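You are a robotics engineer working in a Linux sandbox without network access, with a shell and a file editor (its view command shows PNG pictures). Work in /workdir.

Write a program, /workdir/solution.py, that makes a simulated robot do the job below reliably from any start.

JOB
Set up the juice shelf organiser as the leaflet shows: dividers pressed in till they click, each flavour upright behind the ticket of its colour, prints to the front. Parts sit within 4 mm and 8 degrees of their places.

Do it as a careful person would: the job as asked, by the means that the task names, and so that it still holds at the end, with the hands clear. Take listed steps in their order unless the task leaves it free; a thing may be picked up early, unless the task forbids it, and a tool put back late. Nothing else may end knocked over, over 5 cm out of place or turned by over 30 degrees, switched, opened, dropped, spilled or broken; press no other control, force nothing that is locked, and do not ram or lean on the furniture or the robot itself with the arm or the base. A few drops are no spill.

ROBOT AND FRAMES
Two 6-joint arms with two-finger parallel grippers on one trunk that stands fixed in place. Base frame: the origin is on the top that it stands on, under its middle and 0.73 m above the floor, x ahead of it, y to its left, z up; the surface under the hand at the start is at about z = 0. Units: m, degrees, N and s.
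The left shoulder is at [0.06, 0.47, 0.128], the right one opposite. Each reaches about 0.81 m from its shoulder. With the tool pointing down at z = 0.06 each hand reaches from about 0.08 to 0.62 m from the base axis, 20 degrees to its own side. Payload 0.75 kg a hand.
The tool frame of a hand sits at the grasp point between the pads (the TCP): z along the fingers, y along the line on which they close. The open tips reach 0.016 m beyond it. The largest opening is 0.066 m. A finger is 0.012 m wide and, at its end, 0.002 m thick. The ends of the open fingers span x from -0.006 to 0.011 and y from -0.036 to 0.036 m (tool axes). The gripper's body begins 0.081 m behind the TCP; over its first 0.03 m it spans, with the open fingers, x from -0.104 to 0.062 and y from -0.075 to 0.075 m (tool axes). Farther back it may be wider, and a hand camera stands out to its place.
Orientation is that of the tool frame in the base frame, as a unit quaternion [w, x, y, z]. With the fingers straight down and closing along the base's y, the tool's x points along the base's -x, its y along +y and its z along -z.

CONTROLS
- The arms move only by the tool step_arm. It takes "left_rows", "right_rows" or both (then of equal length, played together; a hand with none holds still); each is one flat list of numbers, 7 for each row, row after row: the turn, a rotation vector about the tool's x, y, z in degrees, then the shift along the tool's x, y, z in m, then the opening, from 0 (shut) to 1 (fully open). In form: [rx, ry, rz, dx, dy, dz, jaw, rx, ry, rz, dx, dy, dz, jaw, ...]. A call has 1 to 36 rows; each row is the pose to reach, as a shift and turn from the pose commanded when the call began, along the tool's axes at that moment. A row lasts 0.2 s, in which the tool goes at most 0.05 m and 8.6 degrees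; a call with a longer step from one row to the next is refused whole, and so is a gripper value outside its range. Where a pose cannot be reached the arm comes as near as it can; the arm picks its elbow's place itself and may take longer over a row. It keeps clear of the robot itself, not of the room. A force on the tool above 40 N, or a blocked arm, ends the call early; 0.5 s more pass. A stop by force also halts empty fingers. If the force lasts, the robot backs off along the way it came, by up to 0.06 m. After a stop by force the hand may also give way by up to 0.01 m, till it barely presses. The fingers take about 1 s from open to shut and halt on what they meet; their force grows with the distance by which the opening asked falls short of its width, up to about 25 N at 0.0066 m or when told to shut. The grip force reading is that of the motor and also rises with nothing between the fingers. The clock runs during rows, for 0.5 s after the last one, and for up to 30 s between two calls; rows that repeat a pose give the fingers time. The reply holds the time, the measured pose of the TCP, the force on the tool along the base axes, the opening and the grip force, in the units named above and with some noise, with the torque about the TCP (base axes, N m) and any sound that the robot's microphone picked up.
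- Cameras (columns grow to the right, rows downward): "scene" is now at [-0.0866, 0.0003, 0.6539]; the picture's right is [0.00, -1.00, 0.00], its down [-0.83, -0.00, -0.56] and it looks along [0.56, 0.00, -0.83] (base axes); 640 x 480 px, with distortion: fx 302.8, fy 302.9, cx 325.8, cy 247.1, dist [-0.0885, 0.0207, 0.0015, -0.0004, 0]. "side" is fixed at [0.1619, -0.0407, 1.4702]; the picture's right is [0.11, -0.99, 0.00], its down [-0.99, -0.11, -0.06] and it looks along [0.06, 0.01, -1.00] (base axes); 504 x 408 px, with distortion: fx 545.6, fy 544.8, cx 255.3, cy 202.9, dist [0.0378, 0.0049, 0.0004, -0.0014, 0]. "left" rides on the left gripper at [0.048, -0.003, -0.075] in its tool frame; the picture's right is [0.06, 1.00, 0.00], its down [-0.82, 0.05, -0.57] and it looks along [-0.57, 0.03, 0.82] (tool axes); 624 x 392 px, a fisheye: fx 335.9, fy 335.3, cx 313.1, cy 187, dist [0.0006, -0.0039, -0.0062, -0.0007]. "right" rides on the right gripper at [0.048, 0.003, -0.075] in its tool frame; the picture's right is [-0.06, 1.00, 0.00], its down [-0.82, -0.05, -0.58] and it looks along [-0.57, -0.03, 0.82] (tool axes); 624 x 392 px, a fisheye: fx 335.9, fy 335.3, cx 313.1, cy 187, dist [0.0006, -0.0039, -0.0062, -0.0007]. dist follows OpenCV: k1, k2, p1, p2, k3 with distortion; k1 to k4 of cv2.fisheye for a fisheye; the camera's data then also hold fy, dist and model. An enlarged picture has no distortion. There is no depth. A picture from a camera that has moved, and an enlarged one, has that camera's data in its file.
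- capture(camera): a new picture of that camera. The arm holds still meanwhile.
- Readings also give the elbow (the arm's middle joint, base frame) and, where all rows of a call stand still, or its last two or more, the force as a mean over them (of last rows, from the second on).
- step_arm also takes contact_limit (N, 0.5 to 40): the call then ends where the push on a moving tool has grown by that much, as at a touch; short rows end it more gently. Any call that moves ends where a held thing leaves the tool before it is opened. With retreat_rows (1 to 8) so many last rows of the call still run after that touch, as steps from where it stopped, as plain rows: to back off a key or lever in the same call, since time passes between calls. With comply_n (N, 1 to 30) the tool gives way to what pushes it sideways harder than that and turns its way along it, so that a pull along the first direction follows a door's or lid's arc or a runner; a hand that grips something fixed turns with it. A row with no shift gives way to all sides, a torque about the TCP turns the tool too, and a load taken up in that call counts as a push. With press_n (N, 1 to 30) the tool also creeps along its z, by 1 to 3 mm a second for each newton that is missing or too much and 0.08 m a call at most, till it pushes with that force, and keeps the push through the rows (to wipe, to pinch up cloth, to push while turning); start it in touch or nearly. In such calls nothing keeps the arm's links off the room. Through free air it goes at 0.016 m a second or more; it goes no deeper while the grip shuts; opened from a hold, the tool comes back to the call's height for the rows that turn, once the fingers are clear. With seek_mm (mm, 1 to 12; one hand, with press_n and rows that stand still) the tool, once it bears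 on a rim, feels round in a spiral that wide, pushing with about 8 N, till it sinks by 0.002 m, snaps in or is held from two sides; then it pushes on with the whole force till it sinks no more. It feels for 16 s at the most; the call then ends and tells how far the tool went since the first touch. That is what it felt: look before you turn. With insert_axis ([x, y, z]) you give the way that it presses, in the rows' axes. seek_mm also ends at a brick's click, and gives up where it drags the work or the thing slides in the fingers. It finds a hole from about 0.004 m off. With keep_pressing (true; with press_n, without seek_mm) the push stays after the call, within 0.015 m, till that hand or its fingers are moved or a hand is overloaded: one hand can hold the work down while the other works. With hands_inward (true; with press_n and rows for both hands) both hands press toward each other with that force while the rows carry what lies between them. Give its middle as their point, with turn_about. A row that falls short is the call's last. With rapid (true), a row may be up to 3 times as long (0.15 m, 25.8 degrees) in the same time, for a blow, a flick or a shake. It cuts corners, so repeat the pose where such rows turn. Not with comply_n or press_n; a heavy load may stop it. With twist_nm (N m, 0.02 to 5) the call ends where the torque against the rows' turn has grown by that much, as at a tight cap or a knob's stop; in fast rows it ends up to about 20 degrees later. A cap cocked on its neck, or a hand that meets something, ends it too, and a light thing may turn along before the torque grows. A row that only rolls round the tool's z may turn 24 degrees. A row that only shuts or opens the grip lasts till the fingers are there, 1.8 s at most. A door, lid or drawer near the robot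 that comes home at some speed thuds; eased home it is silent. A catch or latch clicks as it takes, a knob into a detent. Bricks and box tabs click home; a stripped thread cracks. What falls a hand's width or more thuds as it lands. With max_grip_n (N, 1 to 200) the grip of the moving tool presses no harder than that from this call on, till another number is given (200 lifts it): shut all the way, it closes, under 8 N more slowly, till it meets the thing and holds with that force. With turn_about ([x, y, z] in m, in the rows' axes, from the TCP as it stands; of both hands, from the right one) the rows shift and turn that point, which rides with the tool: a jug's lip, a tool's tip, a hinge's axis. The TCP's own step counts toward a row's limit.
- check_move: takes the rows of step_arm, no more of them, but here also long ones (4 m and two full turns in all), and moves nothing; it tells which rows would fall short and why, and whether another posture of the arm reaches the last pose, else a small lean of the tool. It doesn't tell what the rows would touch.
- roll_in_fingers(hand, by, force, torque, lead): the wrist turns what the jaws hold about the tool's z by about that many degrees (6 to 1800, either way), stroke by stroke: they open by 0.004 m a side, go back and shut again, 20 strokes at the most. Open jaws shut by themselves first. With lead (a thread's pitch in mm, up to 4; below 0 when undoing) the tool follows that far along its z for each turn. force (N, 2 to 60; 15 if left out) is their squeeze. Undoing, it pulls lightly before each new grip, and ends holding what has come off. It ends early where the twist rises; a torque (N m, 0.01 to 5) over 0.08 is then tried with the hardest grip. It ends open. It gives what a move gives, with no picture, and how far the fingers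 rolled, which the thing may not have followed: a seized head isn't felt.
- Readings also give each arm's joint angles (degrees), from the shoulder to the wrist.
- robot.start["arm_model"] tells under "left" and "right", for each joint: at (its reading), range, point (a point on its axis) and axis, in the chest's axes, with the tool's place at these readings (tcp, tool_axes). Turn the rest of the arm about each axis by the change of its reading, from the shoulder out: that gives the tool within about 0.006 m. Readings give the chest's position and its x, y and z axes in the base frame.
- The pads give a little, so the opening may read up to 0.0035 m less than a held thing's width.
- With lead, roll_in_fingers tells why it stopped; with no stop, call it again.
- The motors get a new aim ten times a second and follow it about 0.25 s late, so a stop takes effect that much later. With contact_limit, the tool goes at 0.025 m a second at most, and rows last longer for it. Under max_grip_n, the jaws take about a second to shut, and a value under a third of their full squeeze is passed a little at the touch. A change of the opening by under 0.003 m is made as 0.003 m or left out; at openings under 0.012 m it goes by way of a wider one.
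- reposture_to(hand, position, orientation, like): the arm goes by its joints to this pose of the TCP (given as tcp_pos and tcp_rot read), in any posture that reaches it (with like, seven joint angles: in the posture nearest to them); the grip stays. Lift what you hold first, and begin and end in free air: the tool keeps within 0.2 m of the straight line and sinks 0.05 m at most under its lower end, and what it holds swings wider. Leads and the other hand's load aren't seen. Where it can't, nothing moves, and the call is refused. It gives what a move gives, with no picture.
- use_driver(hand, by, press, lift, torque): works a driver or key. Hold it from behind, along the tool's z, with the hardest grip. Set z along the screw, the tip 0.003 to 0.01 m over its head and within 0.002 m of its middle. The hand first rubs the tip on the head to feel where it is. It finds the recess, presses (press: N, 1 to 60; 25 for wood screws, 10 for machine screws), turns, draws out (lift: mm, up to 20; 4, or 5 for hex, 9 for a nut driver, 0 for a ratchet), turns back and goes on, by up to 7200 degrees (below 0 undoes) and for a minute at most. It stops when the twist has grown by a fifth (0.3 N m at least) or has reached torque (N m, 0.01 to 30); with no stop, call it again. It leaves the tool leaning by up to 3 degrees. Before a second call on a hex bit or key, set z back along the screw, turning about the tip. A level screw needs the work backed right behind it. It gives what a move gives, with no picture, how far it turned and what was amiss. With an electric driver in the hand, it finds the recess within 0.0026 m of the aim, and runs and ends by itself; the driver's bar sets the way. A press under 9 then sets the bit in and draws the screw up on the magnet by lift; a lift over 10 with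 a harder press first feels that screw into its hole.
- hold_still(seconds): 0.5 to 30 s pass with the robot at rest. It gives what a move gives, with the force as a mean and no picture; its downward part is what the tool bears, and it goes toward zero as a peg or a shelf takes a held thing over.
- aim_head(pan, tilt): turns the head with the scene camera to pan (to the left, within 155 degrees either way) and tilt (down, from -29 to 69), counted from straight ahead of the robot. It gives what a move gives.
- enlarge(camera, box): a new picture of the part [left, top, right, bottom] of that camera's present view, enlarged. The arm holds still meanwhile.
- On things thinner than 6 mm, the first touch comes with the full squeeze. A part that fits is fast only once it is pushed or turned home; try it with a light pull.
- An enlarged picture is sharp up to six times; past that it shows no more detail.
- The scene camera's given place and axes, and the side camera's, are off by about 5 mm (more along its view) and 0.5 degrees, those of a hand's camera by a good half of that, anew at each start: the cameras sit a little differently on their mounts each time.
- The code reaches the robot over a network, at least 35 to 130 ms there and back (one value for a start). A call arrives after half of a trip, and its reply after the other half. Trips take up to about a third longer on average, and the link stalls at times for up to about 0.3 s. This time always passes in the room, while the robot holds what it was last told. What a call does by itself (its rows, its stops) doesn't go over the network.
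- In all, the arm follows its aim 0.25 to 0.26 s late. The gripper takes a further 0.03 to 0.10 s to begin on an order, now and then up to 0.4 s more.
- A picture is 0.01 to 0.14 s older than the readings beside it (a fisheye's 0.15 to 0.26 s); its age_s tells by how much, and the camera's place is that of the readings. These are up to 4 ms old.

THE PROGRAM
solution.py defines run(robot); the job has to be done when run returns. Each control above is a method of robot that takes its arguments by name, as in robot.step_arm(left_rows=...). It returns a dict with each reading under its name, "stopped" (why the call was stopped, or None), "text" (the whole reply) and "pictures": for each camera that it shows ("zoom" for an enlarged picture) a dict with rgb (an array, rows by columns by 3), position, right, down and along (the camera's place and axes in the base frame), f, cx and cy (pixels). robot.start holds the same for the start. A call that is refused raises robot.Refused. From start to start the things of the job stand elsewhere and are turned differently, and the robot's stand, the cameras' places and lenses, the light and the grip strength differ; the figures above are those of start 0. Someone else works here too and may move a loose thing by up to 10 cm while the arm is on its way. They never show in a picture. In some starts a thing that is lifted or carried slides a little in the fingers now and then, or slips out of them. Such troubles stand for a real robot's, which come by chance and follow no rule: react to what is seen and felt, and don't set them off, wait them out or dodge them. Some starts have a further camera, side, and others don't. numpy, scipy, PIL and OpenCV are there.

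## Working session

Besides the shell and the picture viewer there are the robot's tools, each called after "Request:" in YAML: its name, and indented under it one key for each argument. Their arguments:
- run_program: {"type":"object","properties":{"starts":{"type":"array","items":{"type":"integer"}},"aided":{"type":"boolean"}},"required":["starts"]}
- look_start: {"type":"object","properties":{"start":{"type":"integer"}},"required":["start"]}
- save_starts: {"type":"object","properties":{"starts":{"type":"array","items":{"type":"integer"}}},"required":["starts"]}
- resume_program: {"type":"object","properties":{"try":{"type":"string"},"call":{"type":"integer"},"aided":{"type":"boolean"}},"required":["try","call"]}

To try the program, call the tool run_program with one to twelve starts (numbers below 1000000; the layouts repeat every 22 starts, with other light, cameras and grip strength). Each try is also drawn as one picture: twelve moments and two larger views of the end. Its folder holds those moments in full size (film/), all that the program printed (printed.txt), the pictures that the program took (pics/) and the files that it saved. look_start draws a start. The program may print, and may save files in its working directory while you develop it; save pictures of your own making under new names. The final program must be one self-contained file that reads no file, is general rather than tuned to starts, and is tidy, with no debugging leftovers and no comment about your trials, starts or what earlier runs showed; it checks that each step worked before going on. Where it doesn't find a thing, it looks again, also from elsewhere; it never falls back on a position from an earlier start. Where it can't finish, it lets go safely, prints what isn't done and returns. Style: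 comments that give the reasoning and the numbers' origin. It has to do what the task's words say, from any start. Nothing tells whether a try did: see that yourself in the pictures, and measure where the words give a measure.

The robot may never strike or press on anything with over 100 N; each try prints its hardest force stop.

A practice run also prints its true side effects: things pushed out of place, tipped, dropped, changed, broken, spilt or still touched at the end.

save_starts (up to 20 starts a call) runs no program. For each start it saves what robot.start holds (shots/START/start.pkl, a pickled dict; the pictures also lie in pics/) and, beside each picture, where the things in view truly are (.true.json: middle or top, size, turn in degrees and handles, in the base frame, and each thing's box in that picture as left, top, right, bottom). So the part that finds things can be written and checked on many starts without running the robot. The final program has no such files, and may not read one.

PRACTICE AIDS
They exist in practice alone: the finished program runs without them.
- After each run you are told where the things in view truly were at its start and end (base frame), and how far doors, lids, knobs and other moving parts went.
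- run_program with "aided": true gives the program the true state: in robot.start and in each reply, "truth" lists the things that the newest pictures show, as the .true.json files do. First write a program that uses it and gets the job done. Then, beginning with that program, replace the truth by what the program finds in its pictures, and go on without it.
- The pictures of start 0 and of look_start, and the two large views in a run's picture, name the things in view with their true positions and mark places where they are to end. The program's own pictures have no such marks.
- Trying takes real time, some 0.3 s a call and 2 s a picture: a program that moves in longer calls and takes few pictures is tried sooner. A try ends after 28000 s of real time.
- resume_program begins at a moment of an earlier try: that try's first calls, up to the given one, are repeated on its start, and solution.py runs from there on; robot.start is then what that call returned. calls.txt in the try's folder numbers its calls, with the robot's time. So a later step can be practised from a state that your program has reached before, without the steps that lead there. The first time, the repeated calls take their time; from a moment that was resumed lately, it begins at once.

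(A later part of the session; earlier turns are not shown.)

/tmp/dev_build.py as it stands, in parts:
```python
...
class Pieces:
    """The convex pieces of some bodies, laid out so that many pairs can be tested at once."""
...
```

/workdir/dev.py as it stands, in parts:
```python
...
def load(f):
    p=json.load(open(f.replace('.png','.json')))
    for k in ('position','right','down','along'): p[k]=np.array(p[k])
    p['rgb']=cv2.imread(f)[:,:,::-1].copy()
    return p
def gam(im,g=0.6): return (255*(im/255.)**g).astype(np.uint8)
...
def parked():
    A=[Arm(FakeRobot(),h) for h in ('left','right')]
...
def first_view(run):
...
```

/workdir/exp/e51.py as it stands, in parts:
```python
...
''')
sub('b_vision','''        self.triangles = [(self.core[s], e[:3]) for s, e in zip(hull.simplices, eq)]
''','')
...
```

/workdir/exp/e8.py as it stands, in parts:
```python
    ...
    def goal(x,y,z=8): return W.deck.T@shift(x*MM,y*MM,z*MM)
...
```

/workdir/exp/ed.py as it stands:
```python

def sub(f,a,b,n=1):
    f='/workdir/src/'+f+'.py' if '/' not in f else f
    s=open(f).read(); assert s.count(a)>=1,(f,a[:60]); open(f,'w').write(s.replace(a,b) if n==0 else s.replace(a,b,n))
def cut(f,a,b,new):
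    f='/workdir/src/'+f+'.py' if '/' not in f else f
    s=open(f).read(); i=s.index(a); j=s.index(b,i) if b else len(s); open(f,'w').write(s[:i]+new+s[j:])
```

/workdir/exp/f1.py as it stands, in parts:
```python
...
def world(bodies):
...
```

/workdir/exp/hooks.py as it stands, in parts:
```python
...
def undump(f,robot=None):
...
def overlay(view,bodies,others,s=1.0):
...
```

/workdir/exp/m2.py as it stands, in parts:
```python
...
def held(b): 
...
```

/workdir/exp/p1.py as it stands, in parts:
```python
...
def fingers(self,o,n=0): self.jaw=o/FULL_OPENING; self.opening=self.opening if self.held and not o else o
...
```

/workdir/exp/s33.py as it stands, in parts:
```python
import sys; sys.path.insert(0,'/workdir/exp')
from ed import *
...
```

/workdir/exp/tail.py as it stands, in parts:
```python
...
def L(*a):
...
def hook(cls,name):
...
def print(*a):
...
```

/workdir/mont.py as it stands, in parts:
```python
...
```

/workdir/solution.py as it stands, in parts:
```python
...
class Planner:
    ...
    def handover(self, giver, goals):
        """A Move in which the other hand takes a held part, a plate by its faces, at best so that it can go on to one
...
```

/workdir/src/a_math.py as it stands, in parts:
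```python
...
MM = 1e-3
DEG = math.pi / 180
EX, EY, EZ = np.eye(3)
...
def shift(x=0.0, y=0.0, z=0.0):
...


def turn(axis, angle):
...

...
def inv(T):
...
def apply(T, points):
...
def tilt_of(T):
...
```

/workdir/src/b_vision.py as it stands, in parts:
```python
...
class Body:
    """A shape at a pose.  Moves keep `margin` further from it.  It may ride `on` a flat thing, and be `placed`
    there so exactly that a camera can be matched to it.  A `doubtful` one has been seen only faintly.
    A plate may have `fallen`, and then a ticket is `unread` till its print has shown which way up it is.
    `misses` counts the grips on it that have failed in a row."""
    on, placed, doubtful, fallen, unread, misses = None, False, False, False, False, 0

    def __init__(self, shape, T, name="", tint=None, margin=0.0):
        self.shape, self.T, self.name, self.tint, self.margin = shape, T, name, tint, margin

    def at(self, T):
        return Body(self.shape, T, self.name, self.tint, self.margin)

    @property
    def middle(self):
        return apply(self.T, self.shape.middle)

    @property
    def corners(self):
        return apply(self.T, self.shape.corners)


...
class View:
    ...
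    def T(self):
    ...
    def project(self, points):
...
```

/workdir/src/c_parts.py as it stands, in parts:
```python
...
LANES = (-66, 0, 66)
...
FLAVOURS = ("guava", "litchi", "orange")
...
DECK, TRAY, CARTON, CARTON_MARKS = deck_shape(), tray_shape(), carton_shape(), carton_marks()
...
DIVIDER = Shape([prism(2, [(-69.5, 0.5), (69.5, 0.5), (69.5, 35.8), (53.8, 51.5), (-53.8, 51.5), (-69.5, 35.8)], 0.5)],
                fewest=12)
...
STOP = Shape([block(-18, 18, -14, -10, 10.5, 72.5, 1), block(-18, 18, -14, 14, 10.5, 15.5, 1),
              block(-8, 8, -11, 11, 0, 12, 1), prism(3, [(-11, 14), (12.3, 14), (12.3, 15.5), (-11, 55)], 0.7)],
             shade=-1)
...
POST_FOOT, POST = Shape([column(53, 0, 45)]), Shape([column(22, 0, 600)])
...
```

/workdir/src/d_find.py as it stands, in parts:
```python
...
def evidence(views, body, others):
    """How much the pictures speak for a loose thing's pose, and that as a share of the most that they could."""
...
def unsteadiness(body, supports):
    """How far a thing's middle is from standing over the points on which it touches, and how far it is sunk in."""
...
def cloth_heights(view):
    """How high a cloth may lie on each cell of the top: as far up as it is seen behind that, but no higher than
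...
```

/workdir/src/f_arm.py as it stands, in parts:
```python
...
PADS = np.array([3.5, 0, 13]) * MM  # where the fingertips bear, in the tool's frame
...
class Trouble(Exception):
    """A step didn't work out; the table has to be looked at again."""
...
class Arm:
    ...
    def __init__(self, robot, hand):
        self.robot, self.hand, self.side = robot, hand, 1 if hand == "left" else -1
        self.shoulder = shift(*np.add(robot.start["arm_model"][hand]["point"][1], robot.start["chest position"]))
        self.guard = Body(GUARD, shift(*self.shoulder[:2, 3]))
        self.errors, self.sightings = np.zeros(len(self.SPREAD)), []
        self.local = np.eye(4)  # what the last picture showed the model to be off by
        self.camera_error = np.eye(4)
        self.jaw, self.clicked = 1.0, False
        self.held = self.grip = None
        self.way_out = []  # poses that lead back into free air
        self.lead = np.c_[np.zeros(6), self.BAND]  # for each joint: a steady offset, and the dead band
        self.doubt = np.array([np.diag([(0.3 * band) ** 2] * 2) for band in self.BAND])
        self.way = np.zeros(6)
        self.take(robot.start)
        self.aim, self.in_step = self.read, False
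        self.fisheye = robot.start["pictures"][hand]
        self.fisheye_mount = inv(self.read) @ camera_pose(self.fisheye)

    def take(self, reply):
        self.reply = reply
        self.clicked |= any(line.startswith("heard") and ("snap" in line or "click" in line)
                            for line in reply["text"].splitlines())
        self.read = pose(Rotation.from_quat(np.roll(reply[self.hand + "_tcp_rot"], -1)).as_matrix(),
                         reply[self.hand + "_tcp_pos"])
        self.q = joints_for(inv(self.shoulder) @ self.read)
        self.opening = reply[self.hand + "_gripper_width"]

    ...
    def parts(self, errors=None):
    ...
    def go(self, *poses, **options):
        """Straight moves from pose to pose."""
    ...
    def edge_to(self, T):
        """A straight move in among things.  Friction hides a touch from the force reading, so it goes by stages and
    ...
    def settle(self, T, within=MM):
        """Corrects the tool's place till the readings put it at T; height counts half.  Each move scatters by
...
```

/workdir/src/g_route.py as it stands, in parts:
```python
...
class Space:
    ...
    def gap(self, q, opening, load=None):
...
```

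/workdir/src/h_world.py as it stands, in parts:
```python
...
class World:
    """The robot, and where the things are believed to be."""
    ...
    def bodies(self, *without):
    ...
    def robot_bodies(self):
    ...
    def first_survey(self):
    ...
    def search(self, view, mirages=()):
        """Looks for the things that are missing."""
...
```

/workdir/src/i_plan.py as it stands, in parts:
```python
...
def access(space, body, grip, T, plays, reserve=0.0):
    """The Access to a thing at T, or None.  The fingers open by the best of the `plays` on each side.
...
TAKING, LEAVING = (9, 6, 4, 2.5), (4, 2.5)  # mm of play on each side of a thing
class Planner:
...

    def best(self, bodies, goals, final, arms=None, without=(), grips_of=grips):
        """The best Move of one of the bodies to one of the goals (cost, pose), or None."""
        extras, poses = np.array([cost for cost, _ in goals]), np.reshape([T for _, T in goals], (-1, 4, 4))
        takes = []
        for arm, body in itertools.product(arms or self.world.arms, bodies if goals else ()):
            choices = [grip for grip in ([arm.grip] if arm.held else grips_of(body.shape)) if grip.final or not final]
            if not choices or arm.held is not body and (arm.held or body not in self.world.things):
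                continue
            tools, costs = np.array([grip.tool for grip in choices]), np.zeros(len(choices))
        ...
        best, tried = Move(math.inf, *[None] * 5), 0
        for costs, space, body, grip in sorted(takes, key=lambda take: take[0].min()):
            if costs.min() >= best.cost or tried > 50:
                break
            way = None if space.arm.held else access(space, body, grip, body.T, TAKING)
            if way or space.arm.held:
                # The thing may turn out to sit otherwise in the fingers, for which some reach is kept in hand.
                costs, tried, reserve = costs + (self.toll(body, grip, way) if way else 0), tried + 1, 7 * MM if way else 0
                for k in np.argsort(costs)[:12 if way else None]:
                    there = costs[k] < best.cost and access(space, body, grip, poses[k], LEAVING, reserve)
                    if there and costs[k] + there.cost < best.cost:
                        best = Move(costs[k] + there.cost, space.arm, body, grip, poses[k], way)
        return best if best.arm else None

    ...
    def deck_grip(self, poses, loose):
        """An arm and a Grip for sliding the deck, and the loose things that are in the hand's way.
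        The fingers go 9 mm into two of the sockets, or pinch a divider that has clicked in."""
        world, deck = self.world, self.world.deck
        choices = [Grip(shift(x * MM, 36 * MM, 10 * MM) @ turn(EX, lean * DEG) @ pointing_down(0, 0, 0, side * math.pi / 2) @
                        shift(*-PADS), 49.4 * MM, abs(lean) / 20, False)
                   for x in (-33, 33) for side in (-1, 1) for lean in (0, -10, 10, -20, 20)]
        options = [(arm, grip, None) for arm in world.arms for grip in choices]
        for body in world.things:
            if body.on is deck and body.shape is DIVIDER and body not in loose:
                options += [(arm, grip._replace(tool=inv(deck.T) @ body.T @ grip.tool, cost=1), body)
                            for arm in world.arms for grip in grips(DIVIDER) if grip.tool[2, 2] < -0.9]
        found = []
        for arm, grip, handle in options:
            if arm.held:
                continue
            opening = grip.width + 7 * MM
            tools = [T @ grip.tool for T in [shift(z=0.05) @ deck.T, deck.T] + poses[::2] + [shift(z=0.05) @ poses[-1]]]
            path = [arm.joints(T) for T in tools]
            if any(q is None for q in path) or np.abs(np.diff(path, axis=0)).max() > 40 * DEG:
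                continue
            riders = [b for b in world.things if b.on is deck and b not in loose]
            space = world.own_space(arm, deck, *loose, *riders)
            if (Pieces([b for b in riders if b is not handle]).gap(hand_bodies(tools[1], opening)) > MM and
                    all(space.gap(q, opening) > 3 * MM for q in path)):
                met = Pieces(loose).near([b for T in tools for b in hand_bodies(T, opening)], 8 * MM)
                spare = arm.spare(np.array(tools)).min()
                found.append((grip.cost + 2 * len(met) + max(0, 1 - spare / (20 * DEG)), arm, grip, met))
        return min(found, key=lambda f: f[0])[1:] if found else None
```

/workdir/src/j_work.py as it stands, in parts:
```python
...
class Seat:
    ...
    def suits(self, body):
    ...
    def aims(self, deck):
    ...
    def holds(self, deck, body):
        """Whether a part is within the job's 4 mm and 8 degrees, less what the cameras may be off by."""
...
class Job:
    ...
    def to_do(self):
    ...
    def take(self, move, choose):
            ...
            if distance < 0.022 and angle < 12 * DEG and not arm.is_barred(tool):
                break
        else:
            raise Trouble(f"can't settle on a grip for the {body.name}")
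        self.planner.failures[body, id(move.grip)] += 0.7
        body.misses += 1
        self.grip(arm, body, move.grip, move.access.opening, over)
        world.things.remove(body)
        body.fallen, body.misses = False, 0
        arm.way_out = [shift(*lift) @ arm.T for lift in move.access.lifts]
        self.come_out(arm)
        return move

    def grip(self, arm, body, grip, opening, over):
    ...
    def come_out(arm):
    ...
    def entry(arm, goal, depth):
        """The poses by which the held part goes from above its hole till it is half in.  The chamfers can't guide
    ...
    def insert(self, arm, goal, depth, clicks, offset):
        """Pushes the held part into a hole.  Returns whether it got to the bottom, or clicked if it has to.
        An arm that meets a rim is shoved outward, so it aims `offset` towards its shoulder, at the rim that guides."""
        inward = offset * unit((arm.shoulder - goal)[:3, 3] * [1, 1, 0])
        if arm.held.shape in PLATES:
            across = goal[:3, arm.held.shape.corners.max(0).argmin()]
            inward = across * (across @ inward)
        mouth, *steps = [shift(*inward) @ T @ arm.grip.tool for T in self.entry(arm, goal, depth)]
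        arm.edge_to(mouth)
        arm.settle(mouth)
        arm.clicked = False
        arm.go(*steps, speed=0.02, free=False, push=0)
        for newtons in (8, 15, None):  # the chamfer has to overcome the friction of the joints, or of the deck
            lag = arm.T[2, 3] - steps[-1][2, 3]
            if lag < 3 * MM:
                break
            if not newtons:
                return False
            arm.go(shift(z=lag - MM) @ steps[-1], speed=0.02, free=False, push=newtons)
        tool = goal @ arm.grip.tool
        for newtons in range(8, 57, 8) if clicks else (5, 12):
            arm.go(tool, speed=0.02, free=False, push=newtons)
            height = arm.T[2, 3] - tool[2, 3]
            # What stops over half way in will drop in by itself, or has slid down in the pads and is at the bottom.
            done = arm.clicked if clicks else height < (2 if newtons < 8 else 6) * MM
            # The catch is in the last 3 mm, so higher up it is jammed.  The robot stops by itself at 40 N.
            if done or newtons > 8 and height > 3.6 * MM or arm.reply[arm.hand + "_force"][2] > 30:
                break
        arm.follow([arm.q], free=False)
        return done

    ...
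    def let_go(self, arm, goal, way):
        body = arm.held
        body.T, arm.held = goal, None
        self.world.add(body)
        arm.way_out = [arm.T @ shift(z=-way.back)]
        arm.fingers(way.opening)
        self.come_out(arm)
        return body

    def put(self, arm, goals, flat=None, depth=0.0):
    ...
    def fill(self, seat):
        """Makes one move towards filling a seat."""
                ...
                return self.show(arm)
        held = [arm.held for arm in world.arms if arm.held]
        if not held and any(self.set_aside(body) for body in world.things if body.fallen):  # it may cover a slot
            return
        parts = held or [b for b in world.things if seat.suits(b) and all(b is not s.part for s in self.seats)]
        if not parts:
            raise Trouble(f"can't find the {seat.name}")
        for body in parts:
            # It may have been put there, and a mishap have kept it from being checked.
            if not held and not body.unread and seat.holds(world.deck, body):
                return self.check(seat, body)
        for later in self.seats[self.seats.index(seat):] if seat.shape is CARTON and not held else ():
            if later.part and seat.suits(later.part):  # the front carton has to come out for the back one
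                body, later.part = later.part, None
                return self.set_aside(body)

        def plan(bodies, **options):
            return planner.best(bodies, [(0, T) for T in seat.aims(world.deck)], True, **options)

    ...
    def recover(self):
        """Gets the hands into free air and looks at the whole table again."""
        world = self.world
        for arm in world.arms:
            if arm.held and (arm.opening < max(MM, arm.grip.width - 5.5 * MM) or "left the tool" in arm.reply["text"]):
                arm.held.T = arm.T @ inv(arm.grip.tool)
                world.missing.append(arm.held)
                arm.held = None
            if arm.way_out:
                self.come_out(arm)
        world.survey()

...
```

```bash
cd /workdir && cat > exp/s34.py <<'EOF'
import sys; sys.path.insert(0,'/workdir/exp')
from ed import *
sub('b_vision','''    `misses` counts the grips on it that have failed in a row."""
    on, placed, doubtful, fallen, unread, misses = None, False, False, False, False, 0
''','''    A divider may have been heard to have `clicked` in.  `misses` counts the grips on it that have failed in a row."""
    on, placed, doubtful, fallen, unread, clicked, misses = None, False, False, False, False, False, 0
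''')
sub('f_arm','''        self.jaw, self.clicked = 1.0, False
''','''        self.jaw = 1.0
''')
sub('f_arm','''        self.clicked |= any(line.startswith("heard") and ("snap" in line or "click" in line)
                            for line in reply["text"].splitlines())
''','''        if self.held and self.held.shape is DIVIDER and re.search(r"^heard.*(snap|click)", reply["text"], re.MULTILINE):
            self.held.clicked = True
''')
sub('i_plan','''            if body.on is deck and body.shape is DIVIDER and body not in loose:
''','''            if body.clicked:
''')
sub('j_work','''        body.fallen, body.misses = False, 0
''','''        body.fallen, body.clicked, body.misses = False, False, 0
''')
sub('j_work','''        arm.clicked = False
''','''        arm.held.clicked = False
''')
sub('j_work','''done = arm.clicked if clicks''','''done = arm.held.clicked if clicks''')
sub('j_work','''            # It may have been put there, and a mishap have kept it from being checked.
            if not held and not body.unread and seat.holds(world.deck, body):
''','''            # A mishap may have kept it from being checked.  But a divider that has just dropped in has yet to click.
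            if not held and not body.unread and body.clicked == (seat.shape is DIVIDER) and seat.holds(world.deck, body):
''')
sub('j_work','''            if arm.held and (arm.opening < max(MM, arm.grip.width - 5.5 * MM) or "left the tool" in arm.reply["text"]):
                arm.held.T = arm.T @ inv(arm.grip.tool)
                world.missing.append(arm.held)
                arm.held = None
''','''            body = arm.held
            if body and (body.clicked or arm.opening < max(MM, arm.grip.width - 5.5 * MM) or
                         "left the tool" in arm.reply["text"]):
                body.T, arm.held = arm.T @ inv(arm.grip.tool), None
                world.missing.append(body)
                if body.clicked:  # lifting it would lift the deck
                    arm.fingers(arm.grip.width + 8 * MM)
''')
EOF
python3 exp/s34.py; grep -n "clicked" src/*.py exp/tail.py | cut -c1-110; grep -h heard runs/04*/log.txt | cut -d' ' -f3- | sort | uniq -c | sort -rn | head -5
cat > exp/force3.py <<'EOF'
DONE=[]
@hook(Job,'insert')
def _(f,J,arm,goal,depth,clicks,offset):
    if clicks and not getattr(arm.held,'dropped',0):
        arm.held.dropped=1; DONE.append(1)
        if len(DONE)==1:
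            mouth,*steps=[T@arm.grip.tool for T in J.entry(arm,goal,depth)]
            arm.edge_to(mouth); arm.settle(mouth); arm.go(*steps,speed=.02,free=False,push=0)
            arm.fingers(.012); J.come_out(arm); arm.go(shift(z=.03)@arm.T); arm.fingers(0); L('DROPPED in slot'); raise Trouble('dev drop')
        r=f(J,arm,goal,depth,clicks,offset)
        if r: L('TROUBLE after click'); raise Trouble('dev stop')
        return r
    return f(J,arm,goal,depth,clicks,offset)
EOF
./mkf exp/force3.py '' 4000 runs/041_start72/snap/138.pkl 'back stop'
```

```text
src/b_vision.py:98:    A divider may have been heard to have `clicked` in.  `misses` counts the grips on it th
src/b_vision.py:99:    on, placed, doubtful, fallen, unread, clicked, misses = None, False, False, False, Fals
src/f_arm.py:106:            self.held.clicked = True
src/i_plan.py:376:        The fingers go 9 mm into two of the sockets, or pinch a divider that has clicked in.
src/i_plan.py:383:            if body.clicked:
src/j_work.py:86:        body.fallen, body.clicked, body.misses = False, False, 0
src/j_work.py:163:        """Pushes the held part into a hole.  Returns whether it got to the bottom, or click
src/j_work.py:172:        arm.held.clicked = False
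src/j_work.py:186:            done = arm.held.clicked if clicks else height < (2 if newtons < 8 else 6) * MM
src/j_work.py:416:            if not held and not body.unread and body.clicked == (seat.shape is DIVIDER) and 
src/j_work.py:484:            if body and (body.clicked or arm.opening < max(MM, arm.grip.width - 5.5 * MM) or
src/j_work.py:488:                if body.clicked:  # lifting it would lift the deck
     16 heard: snap
```

Request:
resume_program:
  try: "041_start72"
  call: 138
  aided: true

```text
start 72: the program ran to its end; ended at 518 s after 106 calls; force stops 0; side effects: none; picture: runs/052_start72/film.png
truly, at the start (base frame, m): lane deck middle [0.303, 0.094, 0.008], turned 13.0 degrees; back stop middle [0.441, 0.35, 0.045], turned -35.0 degrees; back stop middle [0.359, 0.214, 0.022], turned 16.0 degrees; back stop middle [0.45, 0.21, 0.014], turned -37.0 degrees; guava shelf ticket middle [0.256, 0.284, 0.031], turned -79.0 degrees; litchi shelf ticket middle [0.227, 0.432, 0.031], turned -79.0 degrees; orange shelf ticket middle [0.242, 0.358, 0.031], turned -79.0 degrees; guava drink carton middle [0.106, -0.159, 0.06], turned 100.0 degrees; litchi drink carton middle [0.178, -0.15, 0.06], turned -27.0 degrees; orange drink carton middle [0.27, -0.394, 0.068], turned -170.0 degrees; guava drink carton middle [0.464, -0.064, 0.019], turned -28.0 degrees; litchi drink carton middle [0.371, -0.493, 0.027], turned 91.0 degrees; orange drink carton middle [0.493, -0.323, 0.068], turned 55.0 degrees; lane divider middle [0.388, 0.493, 0.034], turned -79.0 degrees; lane divider middle [0.395, 0.458, 0.034], turned -79.0 degrees; lane divider middle [0.402, 0.423, 0.034], turned -79.0 degrees
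truly, at the end (base frame, m): lane deck middle [0.236, 0.042, 0.008], turned 6.0 degrees; back stop middle [0.441, 0.351, 0.045], turned -35.0 degrees; back stop middle [0.135, 0.227, 0.036], turned 89.0 degrees; back stop middle [0.45, 0.21, 0.014], turned -37.0 degrees; guava shelf ticket middle [0.255, 0.285, 0.031], turned -79.0 degrees; litchi shelf ticket middle [0.227, 0.432, 0.031], turned -79.0 degrees; orange shelf ticket middle [0.241, 0.359, 0.031], turned -79.0 degrees; guava drink carton middle [0.106, -0.159, 0.06], turned 100.0 degrees; litchi drink carton middle [0.178, -0.15, 0.06], turned -27.0 degrees; orange drink carton middle [0.27, -0.394, 0.068], turned -170.0 degrees; guava drink carton middle [0.464, -0.064, 0.019], turned -28.0 degrees; litchi drink carton middle [0.371, -0.493, 0.027], turned 91.0 degrees; orange drink carton middle [0.493, -0.323, 0.068], turned 55.0 degrees; lane divider middle [0.334, 0.052, 0.03], turned 6.0 degrees; lane divider middle [0.268, 0.045, 0.03], turned 6.0 degrees; lane divider middle [0.203, 0.038, 0.03], turned -174.0 degrees
Looking again: dev drop
Looking again: dev stop
~~~~^^
  File "solution.py", line 3123, in work
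    if len(self.to_do()) < fewest:
           ~~~~~~~~~~^^
  File "solution.py", line 3236, in <lambda>
    f=getattr(cls,name); setattr(cls,name,lambda *a,**k:g(f,*a,**k))
                                                        ~^^^^^^^^^^
  File "solution.py", line 3323, in _
    if time.time()-T0>LIMIT or STOP_AT and f(J)[0].name==STOP_AT: raise Limit
                                                                  ^^^^^^^^^^^
<run_path>.Limit

calls 244 robot 517 s wall 206 s mem 403 MB
```

```bash
cd /workdir && grep -v -e '   f ' -e ' look ' -e '-- snap' -e sight -e '^ ' $(ls -d runs/05*72 | tail -1)/log.txt | cut -c1-150 | head -40
```

```text
140 324  look_at divider [0.2 -0.4 0.1 0.0 0.0 0.1] share 0.59
141 324 grip left divider [389.1 460.8 34.1] at [0.0 0.0 35.0] w 4 lean 0 open 22
147 336  gripped 3.1 [-0.0 0.3 -0.6 0.0 0.1 -0.1]
151 347  in_hand divider [-0.1 -0.1 0.6 0.0 -0.0 0.1] share 0.73 views 2 open 3.1 [32.4 -0.4 61.6] TRUE [32.1 -0.9 62.0] yaw -180 tilt 1
162 372 DROPPED in slot
162 372 PRINT Looking again: dev drop
175 378  search [('divider', '[263.9 48.1 30.8]', '0', '0.76')] 0
175 378 survey missing []
177 388  look_at divider [0.4 -0.6 0.2 0.0 0.3 0.0] share 0.47
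178 388 grip right divider [263.4 48.6 30.9] at [0.0 0.0 35.0] w 4 lean 0 open 22
184 401  gripped 3.1 [-0.9 0.8 0.3 -0.2 -0.1 -0.2]
189 412  in_hand divider [-0.1 1.6 0.6 1.1 0.2 -0.2] share 0.78 views 2 open 3.1 [32.8 1.2 52.0] TRUE [33.2 0.5 52.0] yaw 0 tilt 1
199 437 heard: snap
200 440  lower divider True [263.4 47.4 4.0] lean 1 [0.7 -0.0 0.9 -0.0 0.1 0.0] [33.8 -0.0 30.9] TRUE [33.1 -0.5 31.0] yaw 0 tilt 0
204 443  check divider True 0.0 mm 0.0 deg [33.0 -0.0 30.0] TRUE [33.1 -0.5 30.0] yaw 0 tilt 0
207 455  look_at divider [-0.4 0.1 0.1 -0.0 0.0 0.1] share 0.51
208 455 grip left divider [382.1 496.4 34.1] at [0.0 0.0 35.0] w 4 lean 0 open 22
214 467  gripped 3.1 [0.1 0.2 0.6 0.2 0.2 0.4]
218 478  in_hand divider [0.2 -1.3 -3.7 0.4 -0.3 0.1] share 0.71 views 2 open 3.1 [98.9 -0.8 54.6] TRUE [99.5 -0.4 54.0] yaw 0 tilt 0
225 497 heard: snap
226 499  lower divider True [330.1 54.2 4.0] lean 0 [0.4 -1.3 0.9 0.1 -0.1 0.1] [99.4 -1.3 30.9] TRUE [98.5 -0.3 30.0] yaw 0 tilt 0
226 499 TROUBLE after click
226 499 PRINT Looking again: dev stop
241 509  search [('divider', '[329.4 54.2 30.2]', '0', '0.80')] 0
241 509 survey missing []
244 517  check divider True 0.2 mm 0.1 deg [99.1 0.0 30.2] TRUE [98.5 -0.3 30.0] yaw 0 tilt 0
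244 517 Traceback (most recent call last):
<run_path>.Limit
```

```bash
cd /workdir && cat > exp/s35.py <<'EOF'
from dev import *
J=undump('runs/041_start72/snap/337.pkl',None); W=J.world; P=J.planner
seat=J.to_do()[0]; parts=[b for b in J.loose if seat.suits(b)]; print(seat.name,[(b.middle/MM).round() for b in parts])
b=parts[0]; x=seat.T[0,3]
for name,T in (('lying',shift(x,.02,.016+.0185)@turn(EX,90*DEG)@shift(z=-.0)),('standing off',shift(x,-.02,.016)),('across top',shift(x-.06,-.01,.056+.023)@turn(EY,90*DEG))):
    b.T=W.deck.T@T; b.on=W.deck
    for body in parts:
        m=P.best([body],[(0,T) for T in seat.aims(W.deck)],True)
        print(name,body is b,m and '%.2f'%m.cost)
EOF
./py exp/s35.py; sed -n '/^class Space/,/def route/p' src/g_route.py | head -45
```

```text
back guava carton [array([459., -63.,  19.]), array([ 102., -158.,   60.])]
lying True None
lying False 0.46
standing off True 0.55
standing off False 1.51
across top True None
across top False 0.46
class Space:
    """What one arm has to keep clear of."""

    def __init__(self, arm, bodies):
        self.arm, self.things = arm, Pieces(bodies)
        self.pedestal, self.guard = Pieces(arm.bodies()[:1]), Pieces([arm.guard])

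    def hand_gap(self, T, opening, load=None):
        """The least gap of the hand, and of a load (a body in the tool's frame), from the things and the top."""
        pieces = hand_pieces(T, opening, load)
        return min(pieces.low[:, 2].min(), *(pieces.gaps(other, 0.03)[2].min(initial=0.03)
                                             for other in (self.things, self.pedestal)))

    def arm_gap(self, q, opening):
        upper, fore, wrist = self.arm.arm_bodies(q)
        gap = min(self.things.gap([upper, fore, wrist]), self.pedestal.gap([wrist]), wrist.corners[:, 2].min())
        if q[2] > 100 * DEG:  # with a straighter elbow the hand is far from the guard, which goes by the commanded pose
            gap = min(gap, self.guard.gap(hand_bodies(self.arm.aim_for(q, 0), opening)))
        return gap

    def gap(self, q, opening, load=None):
        T, upper = self.arm.tool_at(q), self.arm.arm_bodies(q)[0]
        return min(self.hand_gap(T, opening, load), self.arm_gap(q, opening),
                   hand_pieces(T, opening, load).gap([upper]) + 0.015)

    def toll(self, path, length, opening, load, ends):
        """What a path costs for passing things by less than 26 mm, and its tightest posture.  It may not come within
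        7 mm, which the tool strays by; near an end (place, gap) that has less, it only has to draw away."""
        toll, at, tightest = 0.0, 0.0, (math.inf, None)
        while at < length:
            q = np.array([np.interp(at / length, np.linspace(0, 1, len(path)), column) for column in np.transpose(path)])
            gap, place = self.gap(q, opening, load), self.arm.tool_at(q)[:3, 3]
            if gap < min([7 * MM] + [least + 0.1 * math.dist(place, end) - MM for end, least in ends]):
                return math.inf, q
            step = max(4 * MM, 0.7 * gap)
            toll += 15 * step * (max(0, 0.026 - gap) / 0.02) ** 2
            at, tightest = at + step, min(tightest, (gap, q), key=lambda t: t[0])
        return toll, tightest[1]

    def stopovers(self, q, opening, load):
        """A posture and others above and beside it, each with the height of the lowest point of hand and load.
        Where the arm is too short, the tool leans outward, but not so far that a carton would swing."""
        T = self.arm.tool_at(q)
        lowest = hand_pieces(T, opening, load).low[:, 2].min()
        inward = unit((self.arm.shoulder - T)[:3, 3] * [1, 1, 0])
```

```bash
cd /workdir && cat > exp/s36.py <<'EOF'
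import sys; sys.path.insert(0,'/workdir/exp')
from ed import *
sub('i_plan','''                for k in np.argsort(costs)[:12 if way else None]:
                    there = costs[k] < best.cost and access(space, body, grip, poses[k], LEAVING, reserve)
''','''                for k in np.argsort(costs)[:12 if way else None]:
                    there = (costs[k] < best.cost and self.is_vacant(body, poses[k], without) and
                             access(space, body, grip, poses[k], LEAVING, reserve))
''')
sub('i_plan','''    def best(self, bodies,''','''    def is_vacant(self, body, T, without):
        """Whether no other thing is where a body would be at T.  Neighbours in the deck may seem to overlap a little."""
        return Pieces([b for b in self.world.things if b is not body and b not in without]).gap([body.at(T)]) > -3 * MM

    def best(self, bodies,''')
EOF
python3 exp/s36.py; ./py exp/s35.py; cat > exp/s37.py <<'EOF'
from dev import *
# what would be done next with a carton dropped in or over a lane
class Did(BaseException): pass
def take(J,move,choose): raise Did(move)
Job.take=take
rng=np.random.default_rng(0)
for snap in (337,378,404,431,453):
  J=undump(f'runs/041_start72/snap/{snap}.pkl',None); W=J.world; P=J.planner
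  if any(a.held for a in W.arms): continue
  seat=J.to_do()[0]; b=next(b for b in J.loose if seat.suits(b)); x,y=seat.T[:2,3]; print(snap,seat.name)
  side=1 if x<=0 else -1
  cases={'lying in lane':shift(x,.02,.016+.0185)@turn(EX,90*DEG),
   'on ticket':shift(x,.018,.016+.0175)@turn(EX,72*DEG),
   'leaning back':shift(x,-.03,.016+.0085)@turn(EX,-27*DEG),
   'leaning front':shift(x,-.03,.016+.0065)@turn(EX,20*DEG),
   'leaning side':shift(x,y,.016+.005)@turn(EY,side*12*DEG),
   'across top':shift(x-side*.05,-.04,.056+.023)@turn(EY,side*90*DEG),
   'turned':shift(x,y-.003,.016)@turn(EZ,90*DEG)}
  for name,T in cases.items():
    b.T=W.deck.T@T; b.on=W.deck; g=Pieces([o for o in W.things if o is not b]).gap([b])
    if g<-.003: continue
    t0=time.time()
    try: J.fill(seat); r='returned'
    except Did as d: m=d.args[0]; r=('it' if m.body is b else m.body.name,m.arm.hand,(apply(m.grip.tool,PADS)/MM).round(),'w %.0f'%(m.grip.width/MM),'goal',(m.goal[:3,3]/MM).round(),'%.0f'%(tilt_of(m.goal)/DEG))
    except Trouble as e: r=e
    print('  ',name,'gap %.0f'%(g/MM),r,'%.0f s'%(time.time()-t0),flush=True)
EOF
timeout 500 ./py exp/s37.py | sed 's/array(//g; s/\.,/,/g'
```

```text
back guava carton [array([459., -63.,  19.]), array([ 102., -158.,   60.])]
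lying True None
lying False None
standing off True 0.55
standing off False None
across top True None
across top False None
337 back guava carton
   leaning back gap 4 ('it', 'left', [ 0,  0, 64.]), 'w 46', 'goal', [140, 200,  -1.]), '0') 1 s
   leaning front gap 4 ('it', 'right', [ 0,  0, 64.]), 'w 37', 'goal', [ 300, -230,    7.]), '0') 3 s
   leaning side gap 0 ('it', 'left', [ 0,  0, 99.]), 'w 46', 'goal', [165,  37,  16.]), '0') 0 s
   across top gap -0 ('guava carton', 'right', [ 0,  0, 99.]), 'w 46', 'goal', [165,  37,  16.]), '0') 0 s
   turned gap 3 ('it', 'left', [ 0,  0, 99.]), 'w 46', 'goal', [165,  37,  16.]), '0') 0 s
378 back litchi carton
   leaning back gap 4 ('it', 'left', [ 0,  0, 64.]), 'w 46', 'goal', [140, 200,  -1.]), '0') 1 s
   leaning front gap 4 ('it', 'right', [ 0,  0, 64.]), 'w 46', 'goal', [ 310, -230,    7.]), '0') 1 s
   leaning side gap 0 ('it', 'left', [ 0,  0, 99.]), 'w 46', 'goal', [231,  44,  16.]), '0') 0 s
   across top gap -0 ('litchi carton', 'right', [ 0,  0, 99.]), 'w 46', 'goal', [231,  44,  16.]), '0') 0 s
   turned gap 3 ('it', 'left', [ 0,  0, 99.]), 'w 46', 'goal', [231,  44,  16.]), '0') 0 s
404 back orange carton
   leaning back gap 4 ('it', 'left', [ 0,  0, 64.]), 'w 46', 'goal', [420, 130,  -1.]), '0') 1 s
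   leaning front gap 4 ('it', 'right', [ 0,  0, 64.]), 'w 46', 'goal', [ 130, -130,   -1.]), '0') 1 s
   across top gap -0 ('orange carton', 'right', [ 0,  0, 99.]), 'w 46', 'goal', [296,  53,  16.]), '0') 0 s
   turned gap 3 ('it', 'left', [ 0,  0, 99.]), 'w 46', 'goal', [296,  53,  16.]), '0') 0 s
431 front guava carton
   leaning side gap 0 ('it', 'right', [ 0,  0, 99.]), 'w 46', 'goal', [170,  -5,  16.]), '0') 0 s
   across top gap -0 no way to take the front guava carton 3 s
453 front guava carton
   leaning side gap 0 ('it', 'right', [ 0,  0, 99.]), 'w 46', 'goal', [170,  -5,  16.]), '0') 0 s
   across top gap -0 no way to take the front guava carton 3 s
```

```bash
cd /workdir && ./py -c "
from dev import *
ims=[cv2.resize(gam(load(f'runs/051_start125/pics/{n}_zoom.png')['rgb'])[:,:,::-1],(440,330)) for n in (76,230,254)]
cv2.imwrite('v/b.jpg',np.hstack(ims))"; awk '$2>125 && $2<240' runs/051_start125/calls.txt | awk '{printf "%s:%s%s ", $1,int($2),substr($4,1,1)} END{print ""}'
```

```text
48:125s 49:125e 50:126c 51:128s 52:130s 53:132s 54:135s 55:137s 56:139s 57:142s 58:149s 59:149e 60:152s 61:154s 62:156s 63:159s 64:161s 65:163s 66:165s 67:167s 68:169s 69:171s 70:180s 71:181s 72:181e 73:184s 74:186s 75:188s 76:190s 77:193s 78:195s 79:196s 80:199s 81:205s 82:205e 83:206e 84:206e 85:206e 86:206e 87:206e 88:206e 89:206e 90:206e 91:206e 92:207e 93:207e 94:213s 95:213e 96:214c 97:216s 98:218s 99:220s 100:223s 101:225s 102:227s 103:229s 104:234s 105:234e 106:234e 107:234e 108:234e 109:234e 110:235e 111:235e 112:235e 113:235e 114:235e 115:235e 116:235e Traceback (most recent call last):
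  File "<string>", line 3, in <module>
    ims=[cv2.resize(gam(load(f'runs/051_start125/pics/{n}_zoom.png')['rgb'])[:,:,::-1],(440,330)) for n in (76,230,254)]
                        ~~~~^^^^^^^^^^^^^^^^^^^^^^^^^^^^^^^^^^^^^^^^
  File "/workdir/dev.py", line 6, in load
    p=json.load(open(f.replace('.png','.json')))
                ~~~~^^^^^^^^^^^^^^^^^^^^^^^^^^^
FileNotFoundError: [Errno 2] No such file or directory: 'runs/051_start125/pics/76_zoom.json'
```

View /workdir/v/b.jpg

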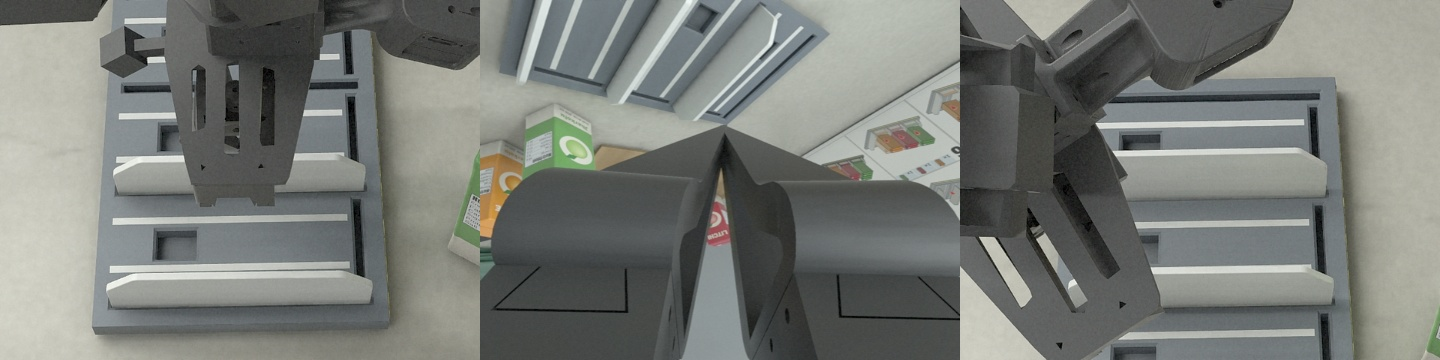

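```bash
cd /workdir && ./py -c "
from dev import *
ims=[cv2.resize(gam(load(f'runs/051_start125/pics/{n:03d}_zoom.png')['rgb'])[:,:,::-1],(440,330)) for n in (117,230,254)]
cv2.imwrite('v/c.jpg',np.hstack(ims))"
```

```text
(no output)
```

View /workdir/v/c.jpg

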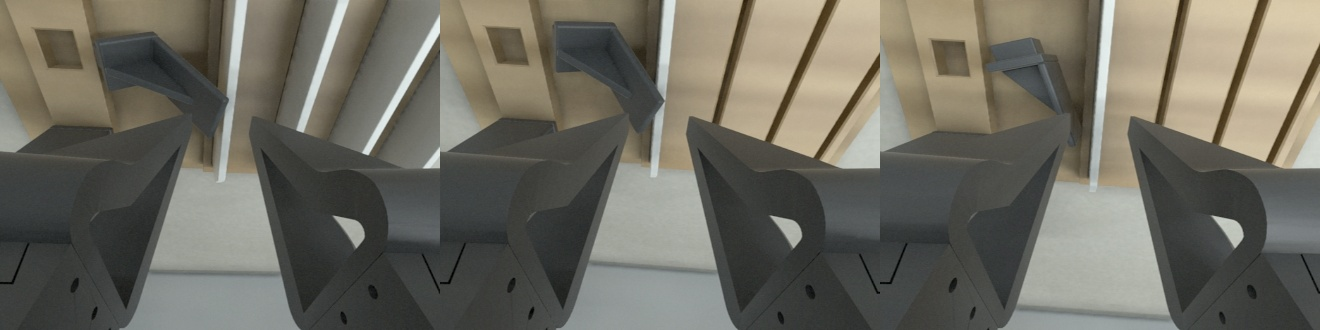

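```bash
cd /workdir && cat > exp/s38.py <<'EOF'
from dev import *
W=World.__new__(World); W.arms=parked()
class H: pass
W.head=H(); v=first_view('051_start125'); W.head.rig=v.rig
W.fixed=[Body(POST_FOOT,np.eye(4),margin=5*MM)]; W.deck=W.tray=W.board=W.leaflet=None; W.things=[]; W.ghosts=[]; W.mirages=[]
W.missing=[Body(CARTON,None,n+" carton",n) for n in FLAVOURS*2]+[Body(STOP,None,"back stop","stop") for _ in LANES]
def pt():
    W.table=v; v.blockers=W.robot_bodies(); W.cloth=cloth_heights(v); return v
W.picture_table=pt; W.first_survey()
for b in W.things:
    if b.shape is STOP: print((b.middle/MM).round(),'tilt %.0f'%(tilt_of(b.T)/DEG),'share %.2f'%evidence([v],b,W.bodies(b))[1],b.doubtful,'unsteady %.1f'%(unsteadiness(b,W.flats)/MM),[(o.name,int(g/MM)) for o in W.things if o is not b for g in [Pieces([o]).gap([b])] if g<.025])
im=overlay(v,[b for b in W.things if b.shape is STOP],W.bodies()); uv=v.project(np.array([.42,.33,.03])).astype(int)
cv2.imwrite('v/c.jpg',cv2.resize(im[uv[1]-130:uv[1]+130,uv[0]-190:uv[0]+190],None,fx=2,fy=2))
EOF
./py exp/s38.py
```

```text
[491. 261.  46.] tilt 1 share 0.71 False unsteady 0.0 []
[332. 341.  44.] tilt 3 share 0.64 False unsteady 0.0 [('divider', 20)]
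[427. 310.  45.] tilt 35 share 0.32 True unsteady 7.1 [('divider', -1)]
```

View /workdir/v/c.jpg

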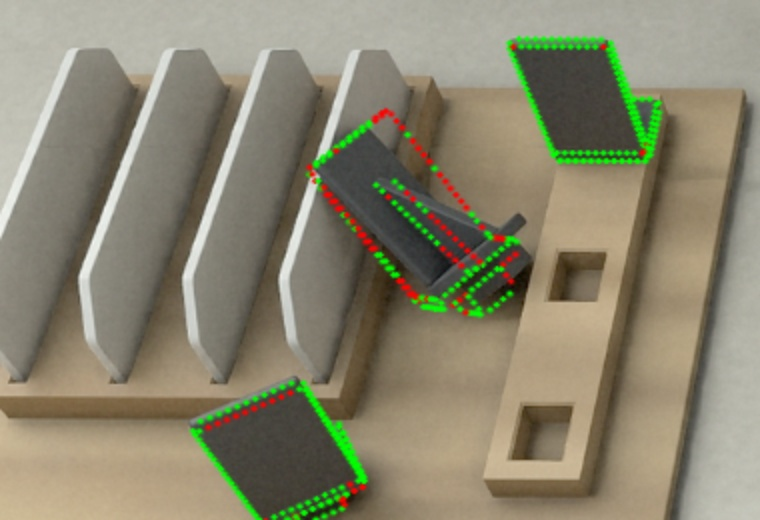

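```bash
cd /workdir && cat src/*.py > solution.py; python3 exp/unused.py | head -1; rm -rf src_bak_053; cp -r src src_bak_053
timeout 500 ./py exp/p1.py 5 16 2>&1 | tail -6 | cut -c1-200
```

```text
unused [('run', 3169)]
   routes 40 time 8 max 0.7 tolls 5.2 legs 2.8 tight [(9, 14)]
5 left 0 22s deck 180 y -0 tray 0.27 r:deck0 [fill439 guav 0.40,-0.40] r:guav30>60* [fill439 litc 0.41,-0.55] r:litc23>70*
   routes 42 time 7 max 0.3 tolls 3.9 legs 2.9 tight []
16 left 0 28s deck 180 y -0 tray 0.38 r:deck0 [fill439 guav 0.54,-0.50] r:guav5(CLOTH29)>0* [fill439 guav 0.44,-0.33] r:guav50>40* [fill439 oran 0.14,-0.34] r:oran69>20*
```

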